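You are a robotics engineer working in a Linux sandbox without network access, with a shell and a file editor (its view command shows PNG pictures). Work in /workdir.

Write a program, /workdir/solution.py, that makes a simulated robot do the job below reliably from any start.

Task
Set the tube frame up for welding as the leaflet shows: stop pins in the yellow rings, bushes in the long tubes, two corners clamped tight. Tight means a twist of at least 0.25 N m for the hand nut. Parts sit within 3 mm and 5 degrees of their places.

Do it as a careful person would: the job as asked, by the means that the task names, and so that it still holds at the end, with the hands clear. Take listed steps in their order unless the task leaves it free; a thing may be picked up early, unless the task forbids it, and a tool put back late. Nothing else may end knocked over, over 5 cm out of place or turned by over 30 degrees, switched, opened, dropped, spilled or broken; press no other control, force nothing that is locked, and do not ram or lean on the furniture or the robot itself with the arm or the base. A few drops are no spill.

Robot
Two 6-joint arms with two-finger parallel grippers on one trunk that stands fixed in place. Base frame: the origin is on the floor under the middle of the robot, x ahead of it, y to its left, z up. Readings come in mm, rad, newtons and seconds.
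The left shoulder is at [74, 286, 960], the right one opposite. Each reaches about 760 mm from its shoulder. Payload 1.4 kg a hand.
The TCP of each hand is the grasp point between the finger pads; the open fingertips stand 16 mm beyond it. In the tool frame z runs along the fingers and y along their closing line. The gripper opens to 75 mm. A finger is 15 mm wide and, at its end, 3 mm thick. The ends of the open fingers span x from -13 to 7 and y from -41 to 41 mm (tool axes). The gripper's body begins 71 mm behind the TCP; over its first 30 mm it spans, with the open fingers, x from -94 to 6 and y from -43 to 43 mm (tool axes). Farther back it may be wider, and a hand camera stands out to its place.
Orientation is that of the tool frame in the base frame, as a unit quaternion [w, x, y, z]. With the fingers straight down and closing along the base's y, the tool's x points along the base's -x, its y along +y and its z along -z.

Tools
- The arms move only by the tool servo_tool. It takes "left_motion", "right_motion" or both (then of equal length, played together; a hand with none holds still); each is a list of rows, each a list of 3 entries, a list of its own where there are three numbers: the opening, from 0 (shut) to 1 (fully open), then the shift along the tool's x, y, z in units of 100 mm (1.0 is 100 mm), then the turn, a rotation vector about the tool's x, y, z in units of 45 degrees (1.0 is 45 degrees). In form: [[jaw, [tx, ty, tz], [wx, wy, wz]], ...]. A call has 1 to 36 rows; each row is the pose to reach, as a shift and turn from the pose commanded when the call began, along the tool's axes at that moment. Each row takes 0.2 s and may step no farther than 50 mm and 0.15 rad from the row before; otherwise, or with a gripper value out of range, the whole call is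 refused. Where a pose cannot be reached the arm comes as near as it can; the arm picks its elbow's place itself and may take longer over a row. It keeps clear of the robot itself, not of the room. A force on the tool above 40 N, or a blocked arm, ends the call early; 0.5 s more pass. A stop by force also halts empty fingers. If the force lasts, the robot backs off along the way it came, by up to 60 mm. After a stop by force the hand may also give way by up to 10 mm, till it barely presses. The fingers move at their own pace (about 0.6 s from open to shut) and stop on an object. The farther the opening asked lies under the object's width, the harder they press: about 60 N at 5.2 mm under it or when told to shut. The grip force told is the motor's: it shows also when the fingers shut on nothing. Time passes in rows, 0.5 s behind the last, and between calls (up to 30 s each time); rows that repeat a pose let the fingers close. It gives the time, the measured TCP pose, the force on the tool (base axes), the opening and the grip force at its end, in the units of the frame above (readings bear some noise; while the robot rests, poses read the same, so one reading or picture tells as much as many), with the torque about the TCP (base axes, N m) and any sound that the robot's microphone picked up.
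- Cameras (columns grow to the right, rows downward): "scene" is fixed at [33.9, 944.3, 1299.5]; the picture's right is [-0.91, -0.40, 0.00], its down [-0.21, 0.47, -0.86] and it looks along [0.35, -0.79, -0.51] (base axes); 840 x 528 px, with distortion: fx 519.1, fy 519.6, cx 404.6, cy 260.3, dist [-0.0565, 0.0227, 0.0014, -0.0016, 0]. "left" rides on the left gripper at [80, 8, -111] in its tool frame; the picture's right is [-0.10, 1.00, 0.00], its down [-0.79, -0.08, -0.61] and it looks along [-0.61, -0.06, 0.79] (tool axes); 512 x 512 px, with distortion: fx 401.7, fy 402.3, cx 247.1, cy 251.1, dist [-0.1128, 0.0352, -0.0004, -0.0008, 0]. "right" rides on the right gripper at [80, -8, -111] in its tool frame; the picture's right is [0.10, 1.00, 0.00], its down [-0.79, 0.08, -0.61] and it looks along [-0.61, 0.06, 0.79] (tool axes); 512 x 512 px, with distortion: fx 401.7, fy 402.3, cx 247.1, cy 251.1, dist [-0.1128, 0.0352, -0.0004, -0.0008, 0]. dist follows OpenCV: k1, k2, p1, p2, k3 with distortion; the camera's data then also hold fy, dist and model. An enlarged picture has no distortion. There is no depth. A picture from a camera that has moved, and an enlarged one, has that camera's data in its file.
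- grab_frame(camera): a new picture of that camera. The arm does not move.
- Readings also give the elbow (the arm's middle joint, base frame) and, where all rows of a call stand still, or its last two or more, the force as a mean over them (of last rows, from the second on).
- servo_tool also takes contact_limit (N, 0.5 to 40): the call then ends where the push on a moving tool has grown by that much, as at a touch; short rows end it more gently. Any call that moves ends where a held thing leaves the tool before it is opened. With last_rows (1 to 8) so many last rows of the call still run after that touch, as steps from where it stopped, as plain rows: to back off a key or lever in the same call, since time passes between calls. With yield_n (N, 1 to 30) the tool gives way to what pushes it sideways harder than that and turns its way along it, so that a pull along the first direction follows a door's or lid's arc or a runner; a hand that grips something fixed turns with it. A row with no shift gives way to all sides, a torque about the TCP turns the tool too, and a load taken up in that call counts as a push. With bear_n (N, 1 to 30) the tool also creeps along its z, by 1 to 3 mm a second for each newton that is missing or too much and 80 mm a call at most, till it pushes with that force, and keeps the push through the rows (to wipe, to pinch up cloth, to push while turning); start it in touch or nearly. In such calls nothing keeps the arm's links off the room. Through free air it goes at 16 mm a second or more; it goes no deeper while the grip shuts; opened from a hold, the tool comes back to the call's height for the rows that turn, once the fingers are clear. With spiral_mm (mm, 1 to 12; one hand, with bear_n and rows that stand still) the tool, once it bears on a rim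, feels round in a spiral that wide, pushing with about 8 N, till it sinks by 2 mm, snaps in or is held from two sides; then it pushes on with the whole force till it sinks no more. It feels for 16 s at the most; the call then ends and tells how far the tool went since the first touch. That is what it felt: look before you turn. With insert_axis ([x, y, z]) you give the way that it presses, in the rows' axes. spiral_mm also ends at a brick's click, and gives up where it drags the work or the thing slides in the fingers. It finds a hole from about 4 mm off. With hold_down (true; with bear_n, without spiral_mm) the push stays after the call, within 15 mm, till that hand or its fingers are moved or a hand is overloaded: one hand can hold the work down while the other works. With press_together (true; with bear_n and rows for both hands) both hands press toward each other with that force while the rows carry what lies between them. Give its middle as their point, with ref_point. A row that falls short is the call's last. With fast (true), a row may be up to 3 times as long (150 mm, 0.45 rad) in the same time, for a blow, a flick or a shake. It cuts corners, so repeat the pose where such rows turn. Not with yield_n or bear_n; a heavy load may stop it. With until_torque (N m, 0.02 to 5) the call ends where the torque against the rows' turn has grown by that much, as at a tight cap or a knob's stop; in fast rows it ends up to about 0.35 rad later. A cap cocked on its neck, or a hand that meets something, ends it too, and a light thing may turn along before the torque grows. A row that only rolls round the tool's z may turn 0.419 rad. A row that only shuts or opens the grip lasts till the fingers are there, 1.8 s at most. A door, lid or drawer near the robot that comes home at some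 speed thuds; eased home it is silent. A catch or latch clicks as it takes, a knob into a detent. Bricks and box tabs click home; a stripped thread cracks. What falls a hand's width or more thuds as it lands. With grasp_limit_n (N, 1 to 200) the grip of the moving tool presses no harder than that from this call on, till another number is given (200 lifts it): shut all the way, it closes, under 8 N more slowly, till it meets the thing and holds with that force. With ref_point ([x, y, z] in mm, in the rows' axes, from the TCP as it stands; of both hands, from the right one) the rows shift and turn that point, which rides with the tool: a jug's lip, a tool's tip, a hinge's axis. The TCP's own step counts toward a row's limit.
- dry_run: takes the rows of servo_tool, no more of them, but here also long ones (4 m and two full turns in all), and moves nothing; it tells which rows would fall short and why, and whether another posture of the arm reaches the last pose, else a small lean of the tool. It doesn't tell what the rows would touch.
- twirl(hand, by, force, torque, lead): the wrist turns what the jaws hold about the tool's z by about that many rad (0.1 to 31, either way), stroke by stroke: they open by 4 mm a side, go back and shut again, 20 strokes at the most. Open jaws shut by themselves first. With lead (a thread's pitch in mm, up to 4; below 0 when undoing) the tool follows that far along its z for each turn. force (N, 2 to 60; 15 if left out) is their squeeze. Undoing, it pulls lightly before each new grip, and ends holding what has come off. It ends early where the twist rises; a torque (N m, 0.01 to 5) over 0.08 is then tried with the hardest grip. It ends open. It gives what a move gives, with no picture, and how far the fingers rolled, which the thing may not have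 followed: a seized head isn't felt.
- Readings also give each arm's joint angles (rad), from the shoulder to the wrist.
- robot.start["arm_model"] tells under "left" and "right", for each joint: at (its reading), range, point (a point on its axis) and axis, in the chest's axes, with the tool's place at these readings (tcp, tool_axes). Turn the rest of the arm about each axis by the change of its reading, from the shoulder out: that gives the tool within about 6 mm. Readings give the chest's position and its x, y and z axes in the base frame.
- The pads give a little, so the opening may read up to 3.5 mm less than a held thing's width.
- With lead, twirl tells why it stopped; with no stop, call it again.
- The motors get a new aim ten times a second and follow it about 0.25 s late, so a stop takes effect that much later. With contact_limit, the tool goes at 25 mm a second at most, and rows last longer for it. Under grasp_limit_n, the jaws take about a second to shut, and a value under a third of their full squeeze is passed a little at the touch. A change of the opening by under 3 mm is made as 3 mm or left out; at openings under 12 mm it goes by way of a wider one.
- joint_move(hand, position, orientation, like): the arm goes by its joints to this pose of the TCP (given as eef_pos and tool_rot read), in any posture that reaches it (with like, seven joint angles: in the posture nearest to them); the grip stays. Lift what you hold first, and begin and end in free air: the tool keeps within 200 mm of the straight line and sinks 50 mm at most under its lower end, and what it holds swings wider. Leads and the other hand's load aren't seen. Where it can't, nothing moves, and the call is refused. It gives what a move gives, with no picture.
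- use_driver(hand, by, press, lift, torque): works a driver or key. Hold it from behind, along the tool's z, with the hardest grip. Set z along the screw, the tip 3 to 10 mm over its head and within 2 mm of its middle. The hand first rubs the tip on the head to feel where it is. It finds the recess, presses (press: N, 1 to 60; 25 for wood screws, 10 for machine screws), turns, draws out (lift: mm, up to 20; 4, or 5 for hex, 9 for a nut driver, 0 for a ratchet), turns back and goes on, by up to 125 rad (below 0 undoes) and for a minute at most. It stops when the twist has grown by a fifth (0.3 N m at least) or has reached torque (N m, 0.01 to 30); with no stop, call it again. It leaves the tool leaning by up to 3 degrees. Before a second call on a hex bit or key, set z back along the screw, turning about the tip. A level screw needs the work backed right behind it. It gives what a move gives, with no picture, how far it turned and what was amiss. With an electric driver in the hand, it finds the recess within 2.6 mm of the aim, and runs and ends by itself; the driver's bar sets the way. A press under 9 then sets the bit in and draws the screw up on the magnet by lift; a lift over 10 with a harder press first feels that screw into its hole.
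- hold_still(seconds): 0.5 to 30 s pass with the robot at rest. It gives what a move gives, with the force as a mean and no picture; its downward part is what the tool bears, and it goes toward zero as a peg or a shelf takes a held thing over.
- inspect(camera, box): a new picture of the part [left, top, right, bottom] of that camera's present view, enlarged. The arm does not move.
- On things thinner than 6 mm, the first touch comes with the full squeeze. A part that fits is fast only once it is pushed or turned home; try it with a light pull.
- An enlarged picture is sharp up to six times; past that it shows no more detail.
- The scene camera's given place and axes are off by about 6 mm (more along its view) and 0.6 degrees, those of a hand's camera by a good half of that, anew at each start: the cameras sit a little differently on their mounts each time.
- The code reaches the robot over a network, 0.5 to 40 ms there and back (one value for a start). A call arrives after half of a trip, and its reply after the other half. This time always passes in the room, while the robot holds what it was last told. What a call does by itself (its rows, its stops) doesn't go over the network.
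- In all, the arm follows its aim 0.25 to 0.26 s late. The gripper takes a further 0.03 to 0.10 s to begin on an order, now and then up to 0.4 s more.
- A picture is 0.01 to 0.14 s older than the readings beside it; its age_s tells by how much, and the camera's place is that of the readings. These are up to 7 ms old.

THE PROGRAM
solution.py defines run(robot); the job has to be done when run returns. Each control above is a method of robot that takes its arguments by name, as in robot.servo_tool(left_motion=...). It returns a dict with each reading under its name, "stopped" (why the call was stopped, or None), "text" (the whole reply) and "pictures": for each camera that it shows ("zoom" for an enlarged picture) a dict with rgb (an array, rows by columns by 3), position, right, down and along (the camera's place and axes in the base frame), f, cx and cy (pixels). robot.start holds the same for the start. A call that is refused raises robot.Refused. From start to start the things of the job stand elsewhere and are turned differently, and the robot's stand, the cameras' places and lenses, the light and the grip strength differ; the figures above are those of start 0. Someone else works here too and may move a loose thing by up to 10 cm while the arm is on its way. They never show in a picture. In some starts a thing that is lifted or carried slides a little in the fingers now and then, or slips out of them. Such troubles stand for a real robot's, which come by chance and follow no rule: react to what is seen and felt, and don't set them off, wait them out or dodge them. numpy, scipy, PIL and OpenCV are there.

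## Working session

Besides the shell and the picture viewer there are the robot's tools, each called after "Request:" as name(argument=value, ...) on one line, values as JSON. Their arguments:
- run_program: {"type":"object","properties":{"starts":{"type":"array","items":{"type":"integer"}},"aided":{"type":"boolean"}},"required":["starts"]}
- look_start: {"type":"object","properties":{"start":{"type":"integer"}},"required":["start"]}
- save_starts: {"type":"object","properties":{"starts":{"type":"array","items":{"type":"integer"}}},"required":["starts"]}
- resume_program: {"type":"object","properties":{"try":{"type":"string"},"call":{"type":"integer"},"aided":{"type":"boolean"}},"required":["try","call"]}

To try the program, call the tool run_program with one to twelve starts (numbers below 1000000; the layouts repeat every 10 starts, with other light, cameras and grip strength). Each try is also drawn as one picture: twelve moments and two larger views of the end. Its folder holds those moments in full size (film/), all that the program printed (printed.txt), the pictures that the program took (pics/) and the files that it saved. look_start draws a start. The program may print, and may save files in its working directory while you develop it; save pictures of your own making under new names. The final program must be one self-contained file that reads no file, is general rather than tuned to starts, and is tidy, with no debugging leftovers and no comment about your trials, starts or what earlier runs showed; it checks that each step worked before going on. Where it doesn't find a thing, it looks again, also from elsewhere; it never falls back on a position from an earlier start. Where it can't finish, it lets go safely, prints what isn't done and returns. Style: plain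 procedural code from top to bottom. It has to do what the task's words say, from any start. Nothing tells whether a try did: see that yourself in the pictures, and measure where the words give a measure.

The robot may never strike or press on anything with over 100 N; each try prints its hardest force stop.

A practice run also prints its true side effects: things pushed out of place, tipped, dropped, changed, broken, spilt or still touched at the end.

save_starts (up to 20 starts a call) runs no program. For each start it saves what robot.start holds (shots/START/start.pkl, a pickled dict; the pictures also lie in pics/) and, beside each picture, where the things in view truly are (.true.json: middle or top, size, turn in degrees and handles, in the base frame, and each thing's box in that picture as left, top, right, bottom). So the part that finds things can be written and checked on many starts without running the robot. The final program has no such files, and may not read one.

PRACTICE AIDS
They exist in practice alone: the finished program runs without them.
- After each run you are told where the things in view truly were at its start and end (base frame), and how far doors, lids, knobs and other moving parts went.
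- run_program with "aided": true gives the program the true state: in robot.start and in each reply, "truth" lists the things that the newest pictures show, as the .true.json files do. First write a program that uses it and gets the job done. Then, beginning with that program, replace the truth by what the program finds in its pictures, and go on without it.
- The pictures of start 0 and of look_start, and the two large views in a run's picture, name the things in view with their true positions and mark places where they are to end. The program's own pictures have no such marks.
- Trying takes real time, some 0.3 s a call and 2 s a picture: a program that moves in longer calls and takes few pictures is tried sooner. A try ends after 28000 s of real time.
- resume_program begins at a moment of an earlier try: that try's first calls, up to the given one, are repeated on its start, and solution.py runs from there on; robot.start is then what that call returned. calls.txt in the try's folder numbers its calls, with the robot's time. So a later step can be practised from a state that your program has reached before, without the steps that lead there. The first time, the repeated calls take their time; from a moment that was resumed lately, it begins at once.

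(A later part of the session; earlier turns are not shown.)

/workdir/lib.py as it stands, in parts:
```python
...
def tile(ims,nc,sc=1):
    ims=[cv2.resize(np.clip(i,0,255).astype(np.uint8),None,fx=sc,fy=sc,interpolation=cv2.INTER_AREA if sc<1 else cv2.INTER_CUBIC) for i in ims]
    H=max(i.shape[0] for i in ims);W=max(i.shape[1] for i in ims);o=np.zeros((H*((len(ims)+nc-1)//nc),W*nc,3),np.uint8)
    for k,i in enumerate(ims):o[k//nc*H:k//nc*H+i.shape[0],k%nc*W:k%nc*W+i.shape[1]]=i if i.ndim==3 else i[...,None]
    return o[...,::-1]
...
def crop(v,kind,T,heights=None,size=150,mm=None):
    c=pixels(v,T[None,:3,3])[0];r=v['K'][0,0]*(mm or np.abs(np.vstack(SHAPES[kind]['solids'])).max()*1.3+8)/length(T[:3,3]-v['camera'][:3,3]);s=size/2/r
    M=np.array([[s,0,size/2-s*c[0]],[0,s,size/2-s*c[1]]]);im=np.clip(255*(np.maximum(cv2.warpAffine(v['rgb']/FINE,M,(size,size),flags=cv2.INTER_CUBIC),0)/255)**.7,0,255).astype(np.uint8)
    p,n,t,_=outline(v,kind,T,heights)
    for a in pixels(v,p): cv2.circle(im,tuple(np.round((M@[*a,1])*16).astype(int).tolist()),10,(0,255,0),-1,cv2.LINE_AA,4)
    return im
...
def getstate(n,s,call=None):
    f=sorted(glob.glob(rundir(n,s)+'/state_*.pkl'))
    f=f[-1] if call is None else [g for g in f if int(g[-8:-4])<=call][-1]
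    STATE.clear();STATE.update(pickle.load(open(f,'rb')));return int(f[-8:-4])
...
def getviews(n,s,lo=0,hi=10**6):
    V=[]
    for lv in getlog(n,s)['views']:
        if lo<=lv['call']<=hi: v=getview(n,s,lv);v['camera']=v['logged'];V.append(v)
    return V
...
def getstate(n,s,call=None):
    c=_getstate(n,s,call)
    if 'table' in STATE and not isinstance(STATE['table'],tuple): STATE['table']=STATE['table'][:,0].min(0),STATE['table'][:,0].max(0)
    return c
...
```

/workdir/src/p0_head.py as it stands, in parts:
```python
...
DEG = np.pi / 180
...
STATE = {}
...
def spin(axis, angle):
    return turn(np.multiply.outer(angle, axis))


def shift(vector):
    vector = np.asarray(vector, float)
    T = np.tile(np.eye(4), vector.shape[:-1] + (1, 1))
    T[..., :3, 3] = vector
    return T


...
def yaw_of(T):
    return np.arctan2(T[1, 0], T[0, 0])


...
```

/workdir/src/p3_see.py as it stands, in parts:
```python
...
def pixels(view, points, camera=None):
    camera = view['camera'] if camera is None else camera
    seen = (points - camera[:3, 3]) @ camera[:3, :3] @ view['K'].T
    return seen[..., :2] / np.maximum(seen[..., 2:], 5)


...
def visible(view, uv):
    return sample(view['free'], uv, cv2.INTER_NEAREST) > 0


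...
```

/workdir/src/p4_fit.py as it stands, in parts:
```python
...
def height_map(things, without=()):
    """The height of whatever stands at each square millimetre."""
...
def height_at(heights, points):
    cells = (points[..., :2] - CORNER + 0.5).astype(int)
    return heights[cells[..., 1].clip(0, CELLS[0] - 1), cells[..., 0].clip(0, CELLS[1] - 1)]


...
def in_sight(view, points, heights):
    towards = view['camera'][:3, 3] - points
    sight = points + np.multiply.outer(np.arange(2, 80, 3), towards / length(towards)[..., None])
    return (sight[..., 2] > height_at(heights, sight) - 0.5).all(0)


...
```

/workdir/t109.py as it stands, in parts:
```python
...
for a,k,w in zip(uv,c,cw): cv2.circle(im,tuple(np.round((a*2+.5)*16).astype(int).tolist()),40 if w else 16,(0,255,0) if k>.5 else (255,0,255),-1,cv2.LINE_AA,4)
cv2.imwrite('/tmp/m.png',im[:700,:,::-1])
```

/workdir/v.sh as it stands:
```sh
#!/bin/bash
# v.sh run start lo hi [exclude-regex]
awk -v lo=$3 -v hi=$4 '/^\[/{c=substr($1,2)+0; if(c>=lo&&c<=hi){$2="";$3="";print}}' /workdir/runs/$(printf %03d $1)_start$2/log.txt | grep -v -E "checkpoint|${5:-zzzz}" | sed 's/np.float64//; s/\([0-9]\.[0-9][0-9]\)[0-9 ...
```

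```bash
cd /workdir; cat src/p8*.py
```

```text
# ---------------------------------------------------------------- looking about

PARTS = {'rack': 1, 'long tube': 2, 'short tube': 2, 'bar': 2, 'nut': 2, 'bush': 2, 'washer': 2, 'pin': 8}


def snap(hand):
    arm = STATE[hand]
    picture = STATE['robot'].grab_frame(camera=hand)['pictures'][hand]
    view = make_view(hand, picture, arm['read'], drive(hand), arm['width'])
    log_view(view)  # DBG
    return view


def look(hand):
    """A new view, set right by the plate where that shows. With an empty hand it also refines the arm's errors."""
    view = snap(hand)
    before = view['camera']  # DBG
    sighting = sight_plate(view, view['camera'], 0.7)
    if sighting: say('sight', step_of(mount(hand) @ inverse(before) @ view['camera'] @ inverse(mount(hand))) / [1, 1, 1, DEG, DEG, DEG])  # DBG
    if sighting and not STATE[hand]['held']:
        STATE[hand]['sightings'].append(sighting)
        calibrate(hand)
    return view


def lookouts(hand, clearance):
    """Many tool poses from which the hand may take a picture."""
    low, high = [-1.5, 170, -170, -0.6, -0.5, -1.7], [1.5, 680, 130, 1.0, 0.5, 1.7]
    bearing, radius, height, pitch, side, roll = np.random.default_rng(0).uniform(low, high, (9000, 6)).T
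    tools = arm_base(hand, STATE[hand]['errors']) @ spin(Z, bearing) @ shift(np.c_[radius, 0 * radius, height]) \
        @ spin(Y, np.pi - pitch) @ spin(X, side) @ spin(Z, roll)
    places = carry(inverse(STATE['floor']), tools[:, :3, 3])
    apart = length(places[:, :2] + [-60, 300 * SIDE[hand]])
    tools = tools[(strain(hand, tools) < 0.1) & (places[:, 0] > 230) & (apart > 340)]
    heights = widen(height_map(STATE['things']), 30).clip(TALLEST - 10)
    return tools[overlap(heights, tools, np.vstack([BODY, finger_points(0, 0)[::4]]), clearance) < 0]


def visibility(hand, tools, spots, heights, sharp):
    """From 0 to 1, how well the camera at each tool pose shows each spot; nearer than sharp is no better."""
    cameras = (tools @ mount(hand)).astype(np.float32)
    seen = carry(inverse(cameras), spots)
    across, down = (seen[..., k] / np.maximum(seen[..., 2], 1) for k in (0, 1))
    inside = (abs(across) < 0.56) & (down > -0.56) & (down < np.minimum(0.4, abs(across) * 1.2 - 0.22))
    rays = (cameras[:, None, :3, 3] - spots) / length(seen)[..., None]
    for distance in (22, 35, 55, 85, 130, 190):
        inside &= height_at(heights, spots + distance * rays) < spots[:, 2] + distance * rays[..., 2]
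    return inside * np.clip(rays[..., 2] / 0.5 - 0.6, 0, 1) * np.minimum(1, sharp / length(seen)) ** 2


def look_over(spots, count, sharp=330, without=()):
    """Take views that together show the spots best, unlike the views taken lately for the same end."""
    heights = height_map(STATE['things'], without)
    poses = {hand: lookouts(hand, 30) for hand in SIDE}
    worth = np.vstack([visibility(hand, some, spots, heights, sharp) for hand in SIDE
                       for some in np.array_split(poses[hand], 20)])
    options = [(hand, T) for hand in SIDE for T in poses[hand]]
    eyes = np.array([(T @ mount(hand))[:3, 3] for hand, T in options])
    ease = np.array([0.8 if STATE[hand]['parked'] and count < 4 else 1.0 for hand, _ in options])
    need, chosen = np.ones(len(spots)), []
    for _ in range(count):
        fresh = np.clip(length(eyes[:, None] - STATE['eyes'][-count - (10 if sharp < 250 else 3):]).min(1) / 90, 0.3, 1)
        best = np.argmax(worth @ need * ease * fresh)
        need *= 1 - 0.7 * worth[best]
        STATE['eyes'].append(eyes[best])
        chosen.append((options[best][0], joints_for(*options[best])))
    views = []
    for hand, q in sorted(chosen, key=lambda one: (STATE[one[0]]['parked'], one[0], -one[1][0] * SIDE[one[0]])):
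        travel(hand, q, 0)
        views.append(look(hand))
    return views


def find_plate():
    """Find the plate and each arm's errors against it."""
    for hand in SIDE:
        jump(hand, polar(hand, 55, 270, 1000, 3))
    views = []
    for hand in SIDE:
        for pose in ((-15, 380, 1060, 28), (-48, 380, 1060, 28), (-35, 280, 1010, 3)):
            travel(hand, polar(hand, *pose), 0)
            views.append(snap(hand))
    middle = rough_plate(views)
    if middle is None:
        raise RuntimeError('the plate was not found')
    STATE['floor'] = shift(-middle) @ STATE['floor']
    STATE['things'] = [part('leaflet', shift([130, y, TABLE])) for y in (-120, 120)]
    for hand in list(SIDE)[::-1]:
        tools = lookouts(hand, 55)
        worth = visibility(hand, tools, GRID, height_map([]), 260).sum(1)
        q = joints_for(hand, tools[worth > 0.45 * worth.max()])
        own = [view for view in views if view['hand'] == hand]
        for _ in range(3):
            chosen = [view['q'] for view in own]
            for _ in range(7):
                chosen.append(q[length(q[:, None] - chosen).min(1).argmax()])
            for pose in sorted(chosen[len(own):], key=lambda pose: pose[5]):
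                travel(hand, pose, 0)
                own.append(snap(hand))
            STATE[hand].update(errors=ERROR_MEAN.copy(), sightings=[])
            if learn_errors(hand, own):
                break
        else:
            raise RuntimeError(f'the {hand} camera could not measure the plate')
        say(hand, len(STATE[hand]['sightings']), calibrate(hand), STATE[hand]['errors'][0] / DEG, STATE[hand]['errors'][4, :3])  # DBG
        views = [view for view in views if view['hand'] != hand] + own
    STATE['things'] = find_leaflet(views) or STATE['things']
    return views


def table_spots(step):
    spots = box(np.arange(-220, 360, step), np.arange(-590, 591, step), (TABLE + 24,))
    spots[:, 2] = height_at(height_map(STATE['things']), spots) + 24
    return spots[spots[:, 2] < 55]


def missing(kind):
    return PARTS[kind] - sum(thing['kind'] == kind for thing in STATE['things'])


def search(kinds, views, near=np.zeros(3), within=np.inf):
    """Find the missing parts of these kinds in the views, looking closer at doubtful finds and taking more views."""
    spots = table_spots(min(36, within / 6))
    spots = spots[length(spots[:, :2] - near[:2]) < within]
    for attempt, sure in enumerate((0.8, 0.78, 0.76)):
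        doubtful = [thing for kind in kinds if missing(kind)
                    for thing in discover(views, kind, missing(kind), near, within, sure)[:missing(kind) + 1]]
        if attempt == 2 or not any(missing(kind) for kind in kinds):
            break
        for thing in doubtful:
            views += look_over(thing['T'][:3, 3] + square(10, 10), 2, 200)
        if attempt or not doubtful:
            views += look_over(spots, 8 if within > 200 else 3, 260)
    for thing in doubtful:
        if thing['score'] > 0.62 and missing(thing['kind']):
            STATE['things'].append(thing)
    places = [thing['T'][:2, 3] for thing in STATE['things']] + list(STATE.get('table', GRID[:, :2]))
    STATE['table'] = np.min(places, 0), np.max(places, 0)


def forget(thing):
    STATE['things'] = [other for other in STATE['things'] if other is not thing]


def review(sought, within):
    """Look over the region round the sought part's last place for it, and for any other that has left its place.
    If that place is its goal, it may well be there after all."""
    near, kinds = sought['T'][:3, 3], set()
    spots = near + square(10, 10)
    if misplacement(sought)[0] > 0.1:
        forget(sought)
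        spots, kinds = table_spots(within / 6), {sought['kind']}
    views = look_over(spots[length(spots[:, :2] - near[:2]) < within], 3, 240, [sought])
    for thing in [thing for thing in STATE['things'] if thing['kind'] in GRIPS and not thing['placed']]:
        kind, T, heights = thing['kind'], thing['T'], height_map(STATE['things'], [thing])
        close = [view for view in views if length(view['camera'][:3, 3] - T[:3, 3]) < 380
                 and match(view, kind, T, heights)[1] > 0.5]
        if close and locate(close, kind, [(0, T)], 6, heights)[0] < 0.42:
            say('GONE', kind, T[:3, 3])  # DBG
            forget(thing)
            kinds.add(kind)
    search([kind for kind in PARTS if kind in kinds], views, near, within + 60 * (len(kinds) > 1))
    say('REVIEWED', len(views), {kind: missing(kind) for kind in kinds}, [(t['kind'], round(t['score'], 2), t['T'][:3, 3].round(), t['T'][:3, 2].round(2)) for t in STATE['things'][-1:]])  # DBG


def take_stock():
    STATE.update(floor=shift([0, 0, -770]), things=[])
    for hand in SIDE:
        STATE[hand].update(errors=ERROR_MEAN.copy(), sightings=[])
    views = find_plate()
    views += look_over(table_spots(36), 16)
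    search(list(PARTS), views)
```

```bash
cd /workdir; cat src/p9*.py
```

```text
# ---------------------------------------------------------------- taking and setting parts

WEIGHTS = {'pin': 1.1, 'bush': 0.7, 'washer': 0.3, 'nut': 0.4, 'bar': 2.2, 'short tube': 2.8, 'long tube': 4.6}
# Where to aim, beside the best guess, in the tries to get a part in.
PECKS = [(0, 0), (0, 0), (1.4, 0), (-1.4, 0), (0, 1.5), (0, -1.5), (2.6, 0), (-2.6, 0)]


def hover(hand, tool, points, least):
    """Joint angles above the tool pose, clear of everything. The wrist stands a little off, so that it has to
    move on the way down and cannot stick beside its aim."""
    heights = widen(height_map(STATE['things'], [STATE[hand]['held']]), 18)
    q = joints_for(hand, shift(max(least, overlap(heights, tool, points, 16)) * Z) @ tool)
    return q + np.where(q >= joints_for(hand, tool), 1, -1) * [0, 0, 0, 0, 1.7 * DEG, 1.7 * DEG]


def as_arm_sees(view):
    """Takes poses found in the view into the frame in which the arm's model places the tool."""
    return true_tool(view['hand'], view['q'], view['drive']) @ mount(view['hand']) @ inverse(view['camera'])


def in_reach(hand, tool):
    q = joints_for(hand, tool)
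    return abs(within_range(q) - q).max() < 1e-6


def sight_part(hand, thing):
    """Look at a part from close by. Gives what takes its former pose to the present one, as the arm sees it. The
    hand's shadow can hide a dark part, so a faint outline will do for one that other views have found here again."""
    view, former = look(hand), thing['T']
    score, T = spot_again(view, thing)
    say('seen', thing['kind'], score, step_of(inverse(former) @ T)[3:] / DEG, T[:3, 3] - former[:3, 3])  # DBG
    if score < 0.5:
        T = former
    fixed = thing['placed'] or thing['kind'] == 'bar' and length((STUDS - former[:3, 3])[:, :2]).min() < 5
    if fixed:
        T = T @ shift((inverse(T) @ former)[0, 3] * X)
    thing['T'] = T
    least = 0.15 if times_missed(former) and not span_of(thing['kind']) else 0.5
    gone = not fixed and (score < least or ends_fit([view], thing) < 0.65)
    thing['T'] = shift((former[2, 3] - T[2, 3]) * Z) @ T
    if gone:
        STATE['empty'].append(former[:3, 3])
        raise RuntimeError(f"a {thing['kind']} is not where it should be")
    return as_arm_sees(view) @ T @ inverse(former)


def centred(grip, grasp):
    """The part's pose in the tool's frame once the fingers have squared it between them as the grasp has it."""
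    grip = turn(np.cross(grip[:3, :3] @ grasp[:3, 1], Y)) @ grip
    grip[1, 3] = inverse(grasp)[1, 3]
    return grip


def bear(hand, share):
    """Let the command lead by what this share of the held part's weight will bend the joints; below 0, no longer."""
    arm = STATE[hand]
    weight = share * WEIGHTS[arm['held']['kind']] * Z
    arm['leads'] = arm['leads'] + pressing(hand, [arm['read']], arm['grip'][:3, 3], weight) - arm['read']


def close_on(move):
    """Look at the part once more and grasp it."""
    hand, thing, kind, gap = move['hand'], move['thing'], move['thing']['kind'], move['gaps'][0]
    arm, (grasp, _, width, rough) = STATE[hand], move['grasp']
    opening = width + 2 * gap
    travel(hand, hover(hand, move['taken'] @ grasp, np.vstack([BODY, finger_points(opening, 0)]), 40), opening)
    taken = sight_part(hand, thing) @ move['taken']
    tool = taken @ grasp
    if not in_reach(hand, tool):
        raise RuntimeError(f'a {kind} is out of reach for this grasp')
    approach(hand, shift(27 * Z) @ tool, PAD, (gap / 3, 4), span_of(kind) / 2)
    glide(hand, [tool])
    if gap_to(hand, tool, PAD)[2] < -8:
        raise RuntimeError(f'the fingers did not get down beside a {kind}')
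    trim(hand, tool, PAD, (1.6, 1), span_of(kind))
    set_jaw(hand, 0)
    say('closed', arm['width'], off(hand, tool))  # DBG
    least, most = min(13 if rough else 99, width - 4.5), width + (4.5 if rough or kind == 'nut' else 2)
    if arm['width'] < 5:
        STATE['empty'].append(thing['T'][:3, 3])
    if not least < arm['width'] < most:
        raise RuntimeError(f'the fingers did not close on a {kind}')
    arm['grip'] = centred(inverse(tool_now(hand)) @ taken, grasp)


def take(move):
    hand, thing = move['hand'], move['thing']
    close_on(move)
    STATE[hand]['held'], thing['placed'] = thing, False
    bear(hand, 1)
    rise(hand, 40)


def nudge(move):
    """Grasp a long part where it lies and slide it into its place."""
    hand, thing, kind = move['hand'], move['thing'], move['thing']['kind']
    former, goal = thing['T'], nearest_goal(thing)
    way, angle = (goal - former)[:3, 3] * [1, 1, 0], turn_to(kind, former, goal)
    close_on(move)
    tool, middle = tool_now(hand), STATE[hand]['grip'][:3, 3]
    say('  wanted', way[:2], angle / DEG)  # DBG
    shove(hand, shift(way) @ about(carry(tool, [middle])[0], angle) @ tool, middle, span_of(kind), WEIGHTS[kind])
    thing['T'] = goal
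    relax(hand)
    set_jaw(hand, GRIPS[kind][0] + 2 * move['gaps'][0])
    rise(hand, 45)


def feel_grip(hand, view):
    """Correct the held part's pose in the hand by the view, and give how well it then fits. That it has slid or
    turned between the pads is believed only if that fits much better."""
    arm = STATE[hand]
    kind, tool = arm['held']['kind'], view['camera'] @ inverse(mount(hand))
    T, frame, heights = tool @ arm['grip'], tool @ shift(PAD), height_map(STATE['things'], [arm['held']])
    spread = np.array([1, 0.25, 1, 0.002, 0.02 if span_of(kind) else 0.004, 0.003])
    fits = [(0, refine([view], kind, T, frame, spread, heights))]
    for drop, pitch in itertools.product((0, 4, 8), (0, -0.1, 0.1) if span_of(kind) else (0,)):
        slid = shift(-drop * Z) @ frame @ spin(Y, pitch) @ inverse(frame) @ T
        fits.append((0.15, refine([view], kind, slid, frame, [2, 0.25, 2, 0.002, 0.04, 0.003], heights, (8, 5, 3, 2))))
    score, fit = max([(match(view, kind, one, heights)[0] - malus, one) for malus, one in fits],
                     key=lambda found: found[0])
    say('grip', match(view, kind, T, heights)[0], score, step_of(inverse(frame) @ fit @ inverse(T) @ frame)[[0, 1, 2, 4]] / [1, 1, 1, DEG])  # DBG
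    if score > 0.5:
        arm['grip'] = inverse(tool) @ fit
    return score


def foot_of(kind):
    return -SHAPES[kind]['rests'][0][1] * Z


def placed(kind):
    return [thing for thing in STATE['things'] if thing['kind'] == kind and thing['placed']]


def depth_of(kind, move):
    """How far the part slides into, onto or between something until it rests at its place."""
    if 'shank' in SHAPES[kind]:
        return SHAPES[kind]['shank'] * (move['place'][2, 2] > 0.9)
    if 'tube' in kind:
        return 25 * move['final'] * (kind == 'short tube' or bool(placed('short tube')))
    return (STUD_TOP - move['place'][2, 3] - foot_of(kind)[2]) * move['final']


def dip(hand, tool, foot, span):
    """Aim the foot of the held part from just above its place in the tool pose, and let it down by the shoulder
    alone, so that the other joints keep the aim."""
    arm, above = STATE[hand], 5 + span / 12
    learn_leads(hand, glide(hand, [shift((above + 2) * Z) @ tool], 0.3, foot), 0.4, 0.2)
    swing = levers(hand, arm['read'], foot)[:, 1]
    trim(hand, shift(above * swing / swing[2]) @ tool, foot, (0.7, 3), span, swing / swing[2])
    before = off(hand, tool, foot)  # DBG
    down = (gap_to(hand, tool, foot)[2] - 8) / swing[2] + arm['leads'][0, 1] - arm['command'][1] + arm['read'][1]
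    play(hand, arm['command'] + np.outer([0.3, 0.5, 0.7, 0.85, 1], down * np.eye(6)[1]))
    say('  dip', before[:3], off(hand, tool, foot), (arm['command'] - arm['read']) / DEG)  # DBG


def wriggle(hand, foot):
    """Press the held part down plumb and sway it to all sides."""
    arm = STATE[hand]
    forces = np.array([0 * X, X, 2 * Y, -2 * X, -2 * Y, 2 * X, -2 * X, 0 * X]) - np.outer([2, 3, 3, 3, 3, 3, 3, 4], Z)
    play(hand, arm['leads'].mean(0) + np.vstack([pressing(hand, [arm['read']], foot, force) for force in forces]))


def seat(hand, tool, foot, depth):
    """Push the held part down towards its place for as long as it follows. Gives how far above that it stays.
    What slides down a stud is drawn against the hand's lean, and wriggled if it catches on the thread or the shank."""
    on_stud = depth > 0 and STATE[hand]['held']['kind'] in ('washer', 'bar')
    gap, back, wriggles = gap_to(hand, tool, foot), -6 * on_stud * tool[:3, 2] * [1, 1, 0], 2 * on_stud
    for _ in range(4 + wriggles):
        above = -gap[2]
        if above < 2 or length(gap[:2]) > 9:
            break
        glide(hand, [shift(back - min(above + 2.5, 10 if above > depth - 5 else 30) * Z) @ tool_now(hand)], 0.25, foot)
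        say('  pushed', off(hand, tool, foot), (STATE[hand]['command'] - STATE[hand]['read']) / DEG)  # DBG
        gap = gap_to(hand, tool, foot)
        if -gap[2] > above - 3:
            if not wriggles or -gap[2] < 6 or length(gap[:2]) > 7:
                break
            wriggle(hand, foot)
            say('  PLUMB', off(hand, tool, foot), (STATE[hand]['command'] - STATE[hand]['read']) / DEG)  # DBG
            wriggles, gap = wriggles - 1, gap_to(hand, tool, foot)
    return -gap[2] if length(gap[:2]) < 9 else np.inf


def circling(hand, middle, tool, angle):
    """Joint angles that take the tool by the angle round the vertical through middle."""
    share = np.linspace(0, 1, int(abs(angle) / DEG / 3) + 3)
    return joints_for(hand, about(middle, share * angle) @ tool)


def start_thread(hand):
    """Press the held nut on the stud on which it rests and turn it. True if it then stands a light pull."""
    arm, tool = STATE[hand], tool_now(hand)
    middle = (tool @ arm['grip'])[:3, 3]
    free = np.isfinite(strain(hand, about(middle, np.arange(36) * 10 * DEG) @ tool))
    angle = -np.clip(strokes_from(free)[0], 60, 170) * DEG
    steer(hand, pressing(hand, circling(hand, middle, tool, angle), arm['grip'][:3, 3], -4 * Z), 0.6)
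    relax(hand)
    tool = tool_now(hand)
    say('  started', angle / DEG, (tool @ arm['grip'])[:3, 3] - middle, (arm['command'] - arm['read']) / DEG, arm['torque'])  # DBG
    glide(hand, [shift(18 * Z) @ tool])
    say('  pulled', off(hand, tool), (arm['command'] - arm['read']) / DEG)  # DBG
    return tool_now(hand)[2, 3] < tool[2, 3] + 7


def insert(hand, left, seen, depth):
    """Slide the held part into its hole, onto its stud or between its neighbours. After each miss a picture tells
    how to aim better. left is its pose in the end, seen takes that into the arm's frame. A leaning hand slides a
    washer outward over the top of its stud, so that is aimed short."""
    arm, kind = STATE[hand], STATE[hand]['held']['kind']
    mouth = shift(depth * Z) @ left
    target, aim = carry(mouth, [foot_of(kind)])[0], seen @ mouth
    ahead = unit((target - arm_base(hand, arm['errors'])[:3, 3]) * [1, 1, 0])
    short = np.clip(15 * (aim @ inverse(arm['grip']))[:3, 2] @ ahead - 7, 0, 3) * (kind == 'washer')
    for attempt, peck in enumerate(PECKS):
        foot = carry(arm['grip'], [foot_of(kind)])[0]
        tool = shift((peck[0] - short) * ahead + peck[1] * np.cross(Z, ahead)) @ aim @ inverse(arm['grip'])
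        if not in_reach(hand, tool):
            break
        dip(hand, tool, foot, span_of(kind) / 2)
        if kind != 'nut' and seat(hand, shift(-depth * Z) @ tool, foot, depth) < (5 if 'tube' in kind else depth - 10):
            return
        view = look(hand)
        feel_grip(hand, view)
        felt = carry(tool_now(hand) @ arm['grip'], [foot_of(kind)])[0]
        shown = carry(view['camera'] @ inverse(mount(hand)) @ arm['grip'], [foot_of(kind)])[0]
        ray = unit(view['camera'][:3, 3] - shown)
        too_low = np.clip(np.clip(shown[2], target[2] - 2.5, target[2]) - shown[2], -3, 3)
        miss = (shown - target + too_low * ray * ray[2] / (0.24 + ray[2] ** 2)) * [1, 1, 0]
        news = np.clip(felt - miss - carry(aim, [foot_of(kind)])[0], [-3.5, -3.5, -0.5], 3.5)
        say('  MISS', attempt, miss[:2], shown[2] - target[2], 'news', news)  # DBG
        if kind == 'nut' and length(miss) < 2 + 0.4 * attempt and start_thread(hand):
            return
        aim = shift(0.65 * news) @ aim
        rise(hand, np.clip(target[2] - shown[2], 0, depth) + 14)
    raise RuntimeError(f'a {kind} would not go in')


def lay(hand, move, tool):
    """Set the held part down. A long tube comes down midway between the stud and the pins."""
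    arm, kind = STATE[hand], STATE[hand]['held']['kind']
    foot = carry(arm['grip'], [foot_of(kind)])[0]
    if move['final']:
        tool = shift(-3.2 * move['place'][:3, 1] - 1.3 * X) @ tool
        for height, tolerance in ((68, 2.5), (31, 1.5)):
            approach(hand, shift(height * Z) @ tool, foot, (tolerance, 4), span_of(kind))
    dip(hand, tool, foot, span_of(kind) * (1 if move['final'] else 0.5))
    if seat(hand, tool, foot, 0) > 12:
        raise RuntimeError(f'a {kind} did not come down at its place')


def between_mitres(place):
    """How far from its place a tube goes in best: a little outward, and midway between the tubes at its ends."""
    ends = [(np.sign(tube['T'][:3, 3] @ place[:3, 0]), tube) for tube in placed('long tube') + placed('short tube')
            if abs(tube['T'][:3, 1] @ place[:3, 1]) < 0.5]
    room = sum(side * (tube['T'][:3, 3] @ (side * place[:3, 0] - place[:3, 1])) for side, tube in ends) / 2
    return 1.4 * place[:3, 1] + np.clip(room, -1.5, 1.5) * place[:3, 0] * (len(ends) == 2)


def let_go(hand, opening):
    """Open the hand and lift it. A part that stands on one edge has to bear on that first, or the hand would spring
    up and throw it back. The finger under it is then drawn out."""
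    arm, on_edge = STATE[hand], abs(tool_now(hand)[2, 1]) > 0.7
    if on_edge:
        play(hand, np.linspace(arm['command'], pressing(hand, [arm['read']], PAD, -2 * Z)[0], 7)[1:])
    elif span_of(arm['held']['kind']) or arm['held']['kind'] == 'nut':
        relax(hand)
    bear(hand, -1)
    arm['held'] = None
    set_jaw(hand, opening)
    if on_edge:
        glide(hand, [tool_now(hand) @ shift(-32 * Z)])
    rise(hand, 45)


def put(move):
    """Bring the held part to its place, let it go and see that it is there."""
    hand = move['hand']
    arm = STATE[hand]
    thing, kind = arm['held'], arm['held']['kind']
    depth = depth_of(kind, move)
    left = shift(between_mitres(move['place'])) @ move['left'] if depth and 'tube' in kind else move['left']
    travel(hand, hover(hand, left @ inverse(arm['grip']), hand_points(hand), depth + 25))
    view = look(hand)
    if not move['grasp']['rough'] and feel_grip(hand, view) < 0.2 - 0.05 * STATE['setbacks'] and move['final']:
        raise RuntimeError(f'a {kind} has turned in the fingers')
    if depth:
        insert(hand, left, as_arm_sees(view), depth)
    else:
        lay(hand, move, as_arm_sees(view) @ left @ inverse(arm['grip']))
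    thing['T'] = move['place'].copy()
    if kind == 'nut':
        thing['T'][:3, :3] = spin(Z, yaw_of(tool_now(hand) @ arm['grip']))[:3, :3]
    let_go(hand, move['grasp']['width'] + 2 * move['gaps'][1])
< truncated lines 298-316 >
...P)
    say('  touch', off(hand, stroke[0], TIP), (STATE[hand]['command'] - STATE[hand]['read']) / DEG)  # DBG
    path = joints_for(hand, np.concatenate([line(start, stop) for start, stop in zip(stroke, stroke[1:])]))
    down = -(0.9 + weight / 2 if plan['borne'] else 0.3) * Z
    forward = (0.6 * weight + 0.4 * length(down)) * unit(plan['way'])
    steer(hand, np.vstack([pressing(hand, path[:1], TIP, down), pressing(hand, path, TIP, down + forward)]), 0.15)
    say('  drawn', gap_to(hand, stroke[-1], TIP), (STATE[hand]['command'] - STATE[hand]['read']) / DEG)  # DBG
    relax(hand)
    rise(hand, 45)
    thing['T'] = shift(-0.15 * plan['way']) @ end
    review(thing, 130)
    say('  DRAGGED', *[np.r_[t['T'][:3, 3], yaw_of(t['T']) / DEG, t['T'][:3, 2]] for t in STATE['things'][-1:] + [dict(T=end)]])  # DBG


# ---------------------------------------------------------------- screwing the nuts down

def plan_strokes(nut):
    """The hand and grasp that turn the nut best, and the yaws of the nut between which they can."""
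    grasps, plans = grasps_of('nut')['tool'], []
    tools = (shift(nut['T'][:3, 3]) @ spin(Z, np.arange(36) * 10 * DEG))[:, None] @ grasps
    roomy = room_for(tools.reshape(-1, 4, 4), GRIPS['nut'][0] + 6, surroundings([nut])).reshape(36, -1) < 2
    for hand in SIDE:
        free = roomy & (np.maximum(strain(hand, tools), strain(hand, shift(45 * Z) @ tools)) < 1.2)
        strokes = (strokes_from(free) - 10) // 60 * 60
        worth = strokes + 100 * grasps[:, 2, 2] ** 2 - 10 * STATE[hand]['parked'] - 5 * strain(hand, tools).clip(0, 9)
        first, grasp = np.unravel_index(worth.argmax(), worth.shape)
        last = first * 10 - 5 - strokes[first, grasp]
        plans.append((worth.max(), hand, grasps[grasp], first * 10 * DEG, last * DEG))
    return max(plans, key=lambda plan: plan[0])[1:]


def sight_nut(hand, nut):
    """Measure the nut's height and turn on its stud."""
    view, heights = look(hand), height_map(STATE['things'], [nut])
    guesses = [shift(rise * Z) @ nut['T'] @ spin(Z, yaw * DEG) for rise in (0, -4, 4) for yaw in range(0, 60, 15)]
    fits = [refine([view], 'nut', T, shift(T[:3, 3]), [0.3, 0.3, 3, 1e-4, 1e-4, 0.15], heights) for T in guesses]
    score, fit = max(((match(view, 'nut', T, heights)[0], T) for T in fits), key=lambda found: found[0])
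    say('NUT', hand, score, fit[:3, 3], nut['T'][2, 3], (yaw_of(fit) - yaw_of(nut['T'])) / DEG % 60)  # DBG
    if score < 0.5:
        nut['placed'] = False
        raise RuntimeError('a nut is not on its stud')
    nut['T'] = shift([*nut['T'][:2, 3], fit[2, 3]]) @ spin(Z, yaw_of(fit))
    return as_arm_sees(view)


def twist_borne(hand, middle):
    """Twist on by a few degrees and give the twist that the nut then bears, in N m."""
    arm, tool, twist = STATE[hand], tool_now(hand), 0
    for degrees in (4, 7, 10):
        if twist < 0.6:
            steer(hand, circling(hand, middle, tool, -degrees * DEG)[-1:])
            twist = arm['torque'][2]
            say('  twist', degrees, step_of(tool_now(hand) @ inverse(tool))[5] / DEG, (arm['command'] - arm['read']) / DEG, arm['torque'])  # DBG
    relax(hand)
    arm['lost'] = False
    return twist


def screw_down(nut):
    """Look at the nut, then turn it stroke by stroke for two turns or until it is tight."""
    hand, grasp, first, last = plan_strokes(nut)
    arm, opening, tight = STATE[hand], GRIPS['nut'][0] + 22, False
    STATE['task'] = dict(hand=hand, thing=nut)
    travel(hand, hover(hand, shift(nut['T'][:3, 3]) @ spin(Z, (first + last) / 2) @ grasp, BODY, 45), opening)
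    seen = sight_nut(hand, nut)
    yaw = first - (first - yaw_of(nut['T'])) % (60 * DEG)
    tool = seen @ shift(nut['T'][:3, 3]) @ spin(Z, yaw) @ grasp
    glide(hand, [shift(32 * Z) @ tool, tool], 0.5)
    for strokes_left in range(int(4 * np.pi / (first - last)), -1, -1):
        middle = carry(seen, [nut['T'][:3, 3]])[0]
        trim(hand, tool, PAD, (2, 2), 20)
        set_jaw(hand, 0)
        if abs(arm['width'] - GRIPS['nut'][0]) > 6:
            raise RuntimeError('the fingers did not close on a nut')
        before = yaw_of(tool_now(hand) @ inverse(grasp))
        steer(hand, circling(hand, middle, tool, last - yaw), until_torque=0.6)
        say('  stroke', arm['width'], (yaw - last) / DEG, arm['lost'], arm['torque'], (tool_now(hand) @ inverse(grasp))[:3, 3] - middle)  # DBG
        tight = arm['lost'] and twist_borne(hand, middle) > 0.5
        turned = (before - yaw_of(tool_now(hand) @ inverse(grasp)) + 1) % (2 * np.pi) - 1
        nut['T'] = shift([0, 0, -PITCH * turned / 2 / np.pi]) @ nut['T'] @ spin(Z, -turned)
        set_jaw(hand, opening)
        if tight or not strokes_left:
            break
        back = first + 3 * DEG - (first + 3 * DEG - yaw_of(nut['T'])) % (60 * DEG)
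        tool = seen @ shift(nut['T'][:3, 3]) @ spin(Z, back) @ grasp
        steer(hand, circling(hand, middle, tool, yaw - turned - back)[::-1])
        yaw = back
    rise(hand, 45)
    if tight:
        sight_nut(hand, nut)
        if nut['T'][2, 3] > NUT_HOME + 2:
            raise RuntimeError('a nut jams above its washer')
        nut['tight'] = True


# ---------------------------------------------------------------- the job

ORDER = ('pin', 'long tube', 'short tube', 'bush', 'bar', 'washer', 'nut')
NUT_HOME = 63.0
# How far the tubes and bars may sit off their places before the parts of a kind go on.
ALLOWED = {'short tube': 1.1, 'bar': 1.4, 'washer': 1.9}


def goals_of(kind):
    if kind == 'pin':
        return [shift(hole + 1.5 * Z) for hole in GRID[RINGED]]
    if kind == 'long tube':
        return [spin(Z, angle) @ shift([0, 75.3, 12.5]) for angle in (np.pi / 2, -np.pi / 2)]
    if kind == 'short tube':
        return [spin(Z, angle) @ shift([0, 125.3, 12.5]) for angle in (0, np.pi)]
    if kind == 'bush':
        return [shift(tube['T'][:3, 3] * [1, 1, 0] + 21 * Z) for tube in placed('long tube')]
    return [shift(stud + {'bar': 32, 'washer': 43.5, 'nut': 72}[kind] * Z) @ spin(Z, np.pi / 4) for stud in STUDS]


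def open_goals(kind):
    return [goal for goal in goals_of(kind) if all(length((thing['T'] - goal)[:2, 3]) > 20 for thing in placed(kind))]


def nearest_goal(thing):
    return min(goals_of(thing['kind']), key=lambda goal: length((thing['T'] - goal)[:3, 3]), default=shift(999 * Z))


def turn_to(kind, T, goal):
    """The least turn about the vertical that makes a long part lie as at the goal."""
    period = SHAPES[kind]['period'] * DEG
    return (yaw_of(goal) - yaw_of(T) + period / 2) % period - period / 2 if span_of(kind) else 0


def misplacement(thing):
    """How far the part is from its nearest goal, and by how many degrees it is turned against that. A nut may be
    screwed down."""
    kind, T, goal = thing['kind'], thing['T'], nearest_goal(thing)
    away = (T - goal)[:3, 3] * [1, 1, kind != 'nut' or T[2, 3] < NUT_HOME - 5]
    return length(away), (abs(turn_to(kind, T, goal)) + np.arccos(min(T[2, 2], 1))) / DEG


def measure_frame():
    """Measure the tubes and bars on the plate from above. Gives them, each with the score of its fit."""
    tubes = placed('long tube') + placed('short tube')
    things = tubes + placed('bar')
    spots = np.vstack([carry(thing['T'], np.outer([-2, 0, 2], span_of(thing['kind']) * X) + 12 * Z)
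                       for thing in things])
    views = look_over(spots, max(len(tubes), 3), 260)
    for thing in things:
        kind, heights = thing['kind'], height_map(STATE['things'], [thing])
        thing['score'], T = locate(views, kind, [(0, thing['T'])], 6, heights)
        if thing['score'] > 0.4:
            thing['T'] = refine(views, kind, T, shift(T[:3, 3]), doubt_of(kind, T, 1.5, 0.1), heights)
        if len(tubes) < 4 and ends_fit(views, thing) < 0.5:
            thing['score'] = 0
    if len(tubes) == 4:
        fit_mitres(views, tubes)
    for thing in things: say('INSPECT', thing['kind'], thing['score'], thing['T'][:3, 3], yaw_of(thing['T']) / DEG, *misplacement(thing))  # DBG
    return things


def badness(thing, allowed):
    """Above 1, the part sits too far off its place. A tube's turn counts by what it makes at the ends."""
    away, turned = misplacement(thing)
    return max(away, turned * (2 * span_of(thing['kind']) * DEG if 'tube' in thing['kind'] else 0.7)) / allowed


def true_up(kind):
    """Before the parts of this kind go on, slide the tubes and bars that sit badly into their places. One that is
    far off has to be set again. The demands ease with each round."""
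    allowed = min(ALLOWED[kind] + 0.15 * STATE['rounds'][kind], 2.6)
    things = sorted(measure_frame(), key=lambda thing: -badness(thing, allowed))
    STATE['rounds'][kind] += 1
    STATE['trued'][kind] = STATE['rounds'][kind] > 9 or badness(things[0], allowed) < 1
    for thing in things:
        if thing['score'] < 0.45 and is_free(thing):
            STATE['trued'][kind], thing['placed'] = False, False
            review(thing, 150)
            mark_found(thing['kind'])
            return
    for thing in things[:2 * (not STATE['trued'][kind])]:
        if badness(thing, allowed) >= 1:
            STATE['task'] = move = plan_nudge(thing)
            if move:
                say('NUDGE', thing['kind'], move['hand'], move['grasp']['tool'][:3, 3], move['gaps'])  # DBG
                nudge(move)
            elif badness(thing, 2.6) > 1 and is_free(thing):
                thing['placed'] = False


def is_free(thing):
    """Whether nothing of a later step rests on the part or hems it in."""
    return not placed({'long tube': 'bush', 'short tube': 'bar', 'bar': 'washer'}[thing['kind']])


def set_one(kind):
    """Make one move towards the open goals of this kind: set a part, shift it to a handier place, or seek one.
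    Parts that lie on the plate go first, as they may be in the way."""
    loose = [thing for thing in STATE['things'] if thing['kind'] == kind and not thing['placed']]
    loose = [thing for thing in loose if (abs(thing['T'][:2, 3]) < [128, 178]).all()] or loose
    checkpoint(kind)  # DBG
    for thorough in (False, True):
        moves = [move for thing in loose for move in [plan_move(thing, open_goals(kind), thorough)] if move]
        move = min(moves, key=lambda move: move['cost'], default=dict(cost=np.inf, take=np.inf))
        if move['cost'] < 3.5:
            break
    drags = [plan_drag(thing) for thing in loose] if move['take'] > 4.5 else []
    drags = [plan for plan in drags if plan and plan['cost'] < move['take']]
    if drags:
        STATE['task'] = plan = min(drags, key=lambda plan: plan['cost'])
        STATE['setbacks'] += 0.7
        say('DRAG', kind, plan['thing']['T'][:3, 3], plan['thing']['T'][:3, 2], plan['hand'], plan['cost'], plan['ease'], plan['depth'], plan['way'], plan['angles'])  # DBG
        drag(plan)
    elif moves:
        STATE['task'] = move
        say('MOVE', kind, move['thing']['T'][:3, 3], move['place'][:2, 3], describe(move))  # DBG
        take(move)
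        put(move)
        if move['thing']['placed']:
            STATE.update(setbacks=0, drags=[])
    else:
        STATE['setbacks'] += 4
        say('SEARCH', kind, [thing['T'][:3, 3] for thing in loose])  # DBG
        for thing in loose:
            forget(thing)
        search([kind], look_over(table_spots(36), 12))
        mark_found(kind)


def mark_found(kind):
    """A part that is found at its goal counts as placed."""
    for thing in STATE['things']:
        if thing['kind'] == kind and not thing['placed'] and max(misplacement(thing)) < 5:
            thing['placed'] = True


def recover():
    """Get the hand clear after a mishap. A part that it still holds goes back to where it came from; any other is
    sought round the place where it was last."""
    task = STATE['task']
    if not task:
        for hand in SIDE:
            if STATE[hand]['lost']:
                jump(hand, joints_for(hand, shift(30 * Z) @ tool_now(hand)))
        return
    hand, thing = task['hand'], task['thing']
    arm = STATE[hand]
    if arm['held'] and arm['width'] > 10 and not task.get('returning'):
        task['returning'], STATE['trued'][thing['kind']] = True, False
        rise(hand, 40)
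        put(dict(task, place=thing['T'], left=task['taken'], final=False, gaps=task['gaps'][::-1]))
        return
    if arm['held']:
        thing['T'] = shift(tool_now(hand)[:3, 3])
        let_go(hand, arm['width'] + 10)
    else:
        set_jaw(hand, max(arm['jaw'], arm['width'] + 10))
        rise(hand, 45)
    if not thing['placed']:
        review(thing, 150 if STATE['setbacks'] < 3 else 240)
        mark_found(thing['kind'])


def next_step():
    """Do the next thing that the leaflet's order asks for. False once nothing is left."""
    if 'table' not in STATE:
        take_stock()
        return True
    for kind in ORDER:
        if kind in ALLOWED and not STATE['trued'][kind]:
            checkpoint(kind)  # DBG
            true_up(kind)
            return True
        if len(placed(kind)) < PARTS[kind]:
            set_one(kind)
            return True
    for nut in placed('nut'):
        if not nut.get('tight'):
            checkpoint('nut')  # DBG
            screw_down(nut)
            return True
    measure_frame()
    return False


def report():
    for kind in ORDER:
        if len(placed(kind)) < PARTS[kind]:
            print(f'Not done: {PARTS[kind] - len(placed(kind))} of {PARTS[kind]} of the kind {kind} are not set.')
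        for thing in placed(kind):
            if span_of(kind) and (misplacement(thing)[0] > 3 or misplacement(thing)[1] > 5):
                print(f'Not done: a {kind} sits {misplacement(thing)[0]:.1f} mm off its place.')
            if kind == 'nut' and not thing.get('tight'):
                print('Not done: a nut is not tight.')


def work():
    troubled = False
    for step in itertools.count():
        try:
            if troubled:
                recover()
            STATE['task'], troubled = None, False
            if STATE['setbacks'] > 18 or step > 150 or not next_step():
                for hand in SIDE:
                    park(hand)
                return
        except Exception as mishap:
            if not isinstance(mishap, (RuntimeError, STATE['robot'].Refused)): say('MISHAP BUG', traceback.format_exc())  # DBG
            say('MISHAP', mishap)  # DBG
            STATE['setbacks'], troubled = STATE['setbacks'] + 1, True
            if STATE['setbacks'] > 25:
                print(f'Giving up: {mishap}.')
                return


def run(robot):
    STATE.clear()
    STATE.update(robot=robot, things=[], eyes=[np.zeros(3)], empty=[], drags=[], task=None, setbacks=0,
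                 rounds=dict.fromkeys(ALLOWED, 0), trued=dict.fromkeys(ALLOWED, False), dice=np.random.default_rng(0))
    for hand in SIDE:
        STATE[hand] = dict(name=hand, jaw=75, held=None, parked=True, lost=False, leads=np.outer([1, -1], FRICTION_LAG))
    note(robot.start)
    work()
    report()
```

```bash
cd /workdir; cat > t200.py <<'E'
from lib import *
print(getstate(34,105,308))
for t in STATE['things']: print(t['kind'],t['T'][:3,3].round(),round(np.degrees(yaw_of(t['T']))),t.get('placed'),round(t.get('score',0),2))
V=getviews(34,105,283,379)
print(len(V))
P=np.array([124,-208,-22.])
H=height_map(STATE['things'])
print('h',height_at(H,P))
ims=[]
for v in V:
    uv=pixels(v,P[None])
    if visible(v,uv)[0]:
        T=shift(P)@spin(Z,-89*DEG)@spin(X,90*DEG)
        print(v['call'],v['hand'],v['camera'][:3,3].round(),uv.round(),in_sight(v,P[None],H))
        im=crop(v,'pin',T,None,200,60);cv2.putText(im,str(v['call']),(2,12),0,.45,(255,255,0));ims.append(im)
cv2.imwrite('/tmp/m.png',tile(ims[:30],6))
E
python3 t200.py; ./v.sh 34 105 280 380 'sight' 200 | head -60
```

```text
308
leaflet [181.  42. -28.] 3 False 0.93
rack [  96. -340.  -19.] 90 False 0.93
long tube [-25. 298. -22.] 3 False 1.0
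long tube [-25. 199. -22.] 179 False 1.03
short tube [-70. 521. -22.] -112 False 0.98
short tube [-105.  386.  -22.] -166 False 1.0
bar [ -64. -223.  -27.] 150 False 0.96
bar [-160. -143.  -27.] 114 False 0.95
nut [ -16. -470.  -19.] 24 False 0.97
nut [-154.  -46.  -19.] 3 False 0.97
bush [-135. -394.  -15.] 0 False 0.88
bush [  62. -201.  -23.] 167 False 0.95
washer [ -20. -399.  -30.] 0 False 1.02
washer [ -34. -315.  -30.] 0 False 1.0
pin [-100. -100.    2.] 0 True 1.02
pin [ 50. 150.   2.] 0 True 1.0
pin [-50. 150.   2.] 0 True 0.92
pin [-100.  100.    2.] 0 True 0.99
pin [  50. -150.    2.] 0 True 0.91
pin [ -50. -150.    2.] 0 True 0.85
pin [ 100. -100.    2.] 0 True 0.98
36
h -34.0
288 right [ -15. -317.  203.] [[185.  70.]] [ True]
290 right [-156.  -96.  192.] [[129. 304.]] [ True]
300 left [-45.  81. 253.] [[426. 172.]] [ True]
302 left [-34. -20. 272.] [[321. 231.]] [ True]
321 right [-118. -286.  363.] [[195. 121.]] [ True]
338 left [-175.  -63.  326.] [[144. 206.]] [ True]
348 left [-147.   26.  286.] [[ 52. 205.]] [ True]
364 right [-200. -508.  248.] [[169. 353.]] [False]
368 right [-162. -310.  273.] [[196. 287.]] [ True]
379 left [-33.  53. 295.] [[449. 281.]] [ True]
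[281 settled [ 0. -0.01 -1.07 0.99 0. 0. ] [-0. 0. -0. -0.01 0. -0. ]
[282 REPLY | stopped in row 12 (right hand): the held thing left the tool; the commanded pose is now the measured one
[282 MISHAP the right arm stopped: stopped in row 12 (right hand): the held thing left the tool; the commanded pose is now the measured one
[287 settled [-0.07 0. 0.07 0. -0. -0.51] [0. 0. 0. 0. 0. 0.]
[297 settled [-0.85 0. 0. 0. 0. 0. ] [ 0.01 -0.02 -0.01 -0.03 0.03 0.08]
[305 settled [ 0.52 0. -0.21 0.87 0.29 0. ] [-0. 0. 0.01 0. 0. -0. ]
[308 REVIEWED 8 {'pin': 1} [('pin', (0.98), array([ 100., -100., 2.]), array([0., 0., 1.]))]
[308 SEARCH pin []
[328 settled [-0.11 0. 0.43 -0.92 0. -0.45] [ 0. -0.01 -0. 0. 0. -0. ]
[334 settled [-0.52 0.1 0. 0. 0.13 0. ] [-0.01 0.01 0. -0. -0. -0.04]
[337 settled [-0.18 0.17 -0.98 0.09 0. -0.09] [0. 0. 0. 0. 0. 0.]
[340 settled [ 0.51 0. 0.67 -0.25 0.28 0.06] [ 0. -0.01 -0. 0. 0. -0. ]
[343 settled [-0.56 -0.09 0.24 0.33 -0.12 -0.03] [0. 0. 0. 0. 0. 0.]
[350 settled [ 0.9 0. -0.71 0.26 -0.02 0.84] [ 0.09 -0.07 0.02 -0. 0. 0.03]
[354 settled [ 0. 0. 0.44 -0.8 -0.15 -0.07] [-0.01 -0.01 -0. -0.01 -0.03 0. ]
[359 settled [ 0.01 0.39 -0.54 0.31 0.24 0. ] [ 0. 0.02 0.01 0.02 0.01 -0. ]
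[376 settled [-0.36 0.5 -0.41 0. 0. 0. ] [-0. -0.01 -0. 0. -0. 0. ]
[379 MOVE pin [ 44.15 157.14 20.5 ] [100. 100.] left 2.1 [9/0>9/0 gaps [8, 8]]
```

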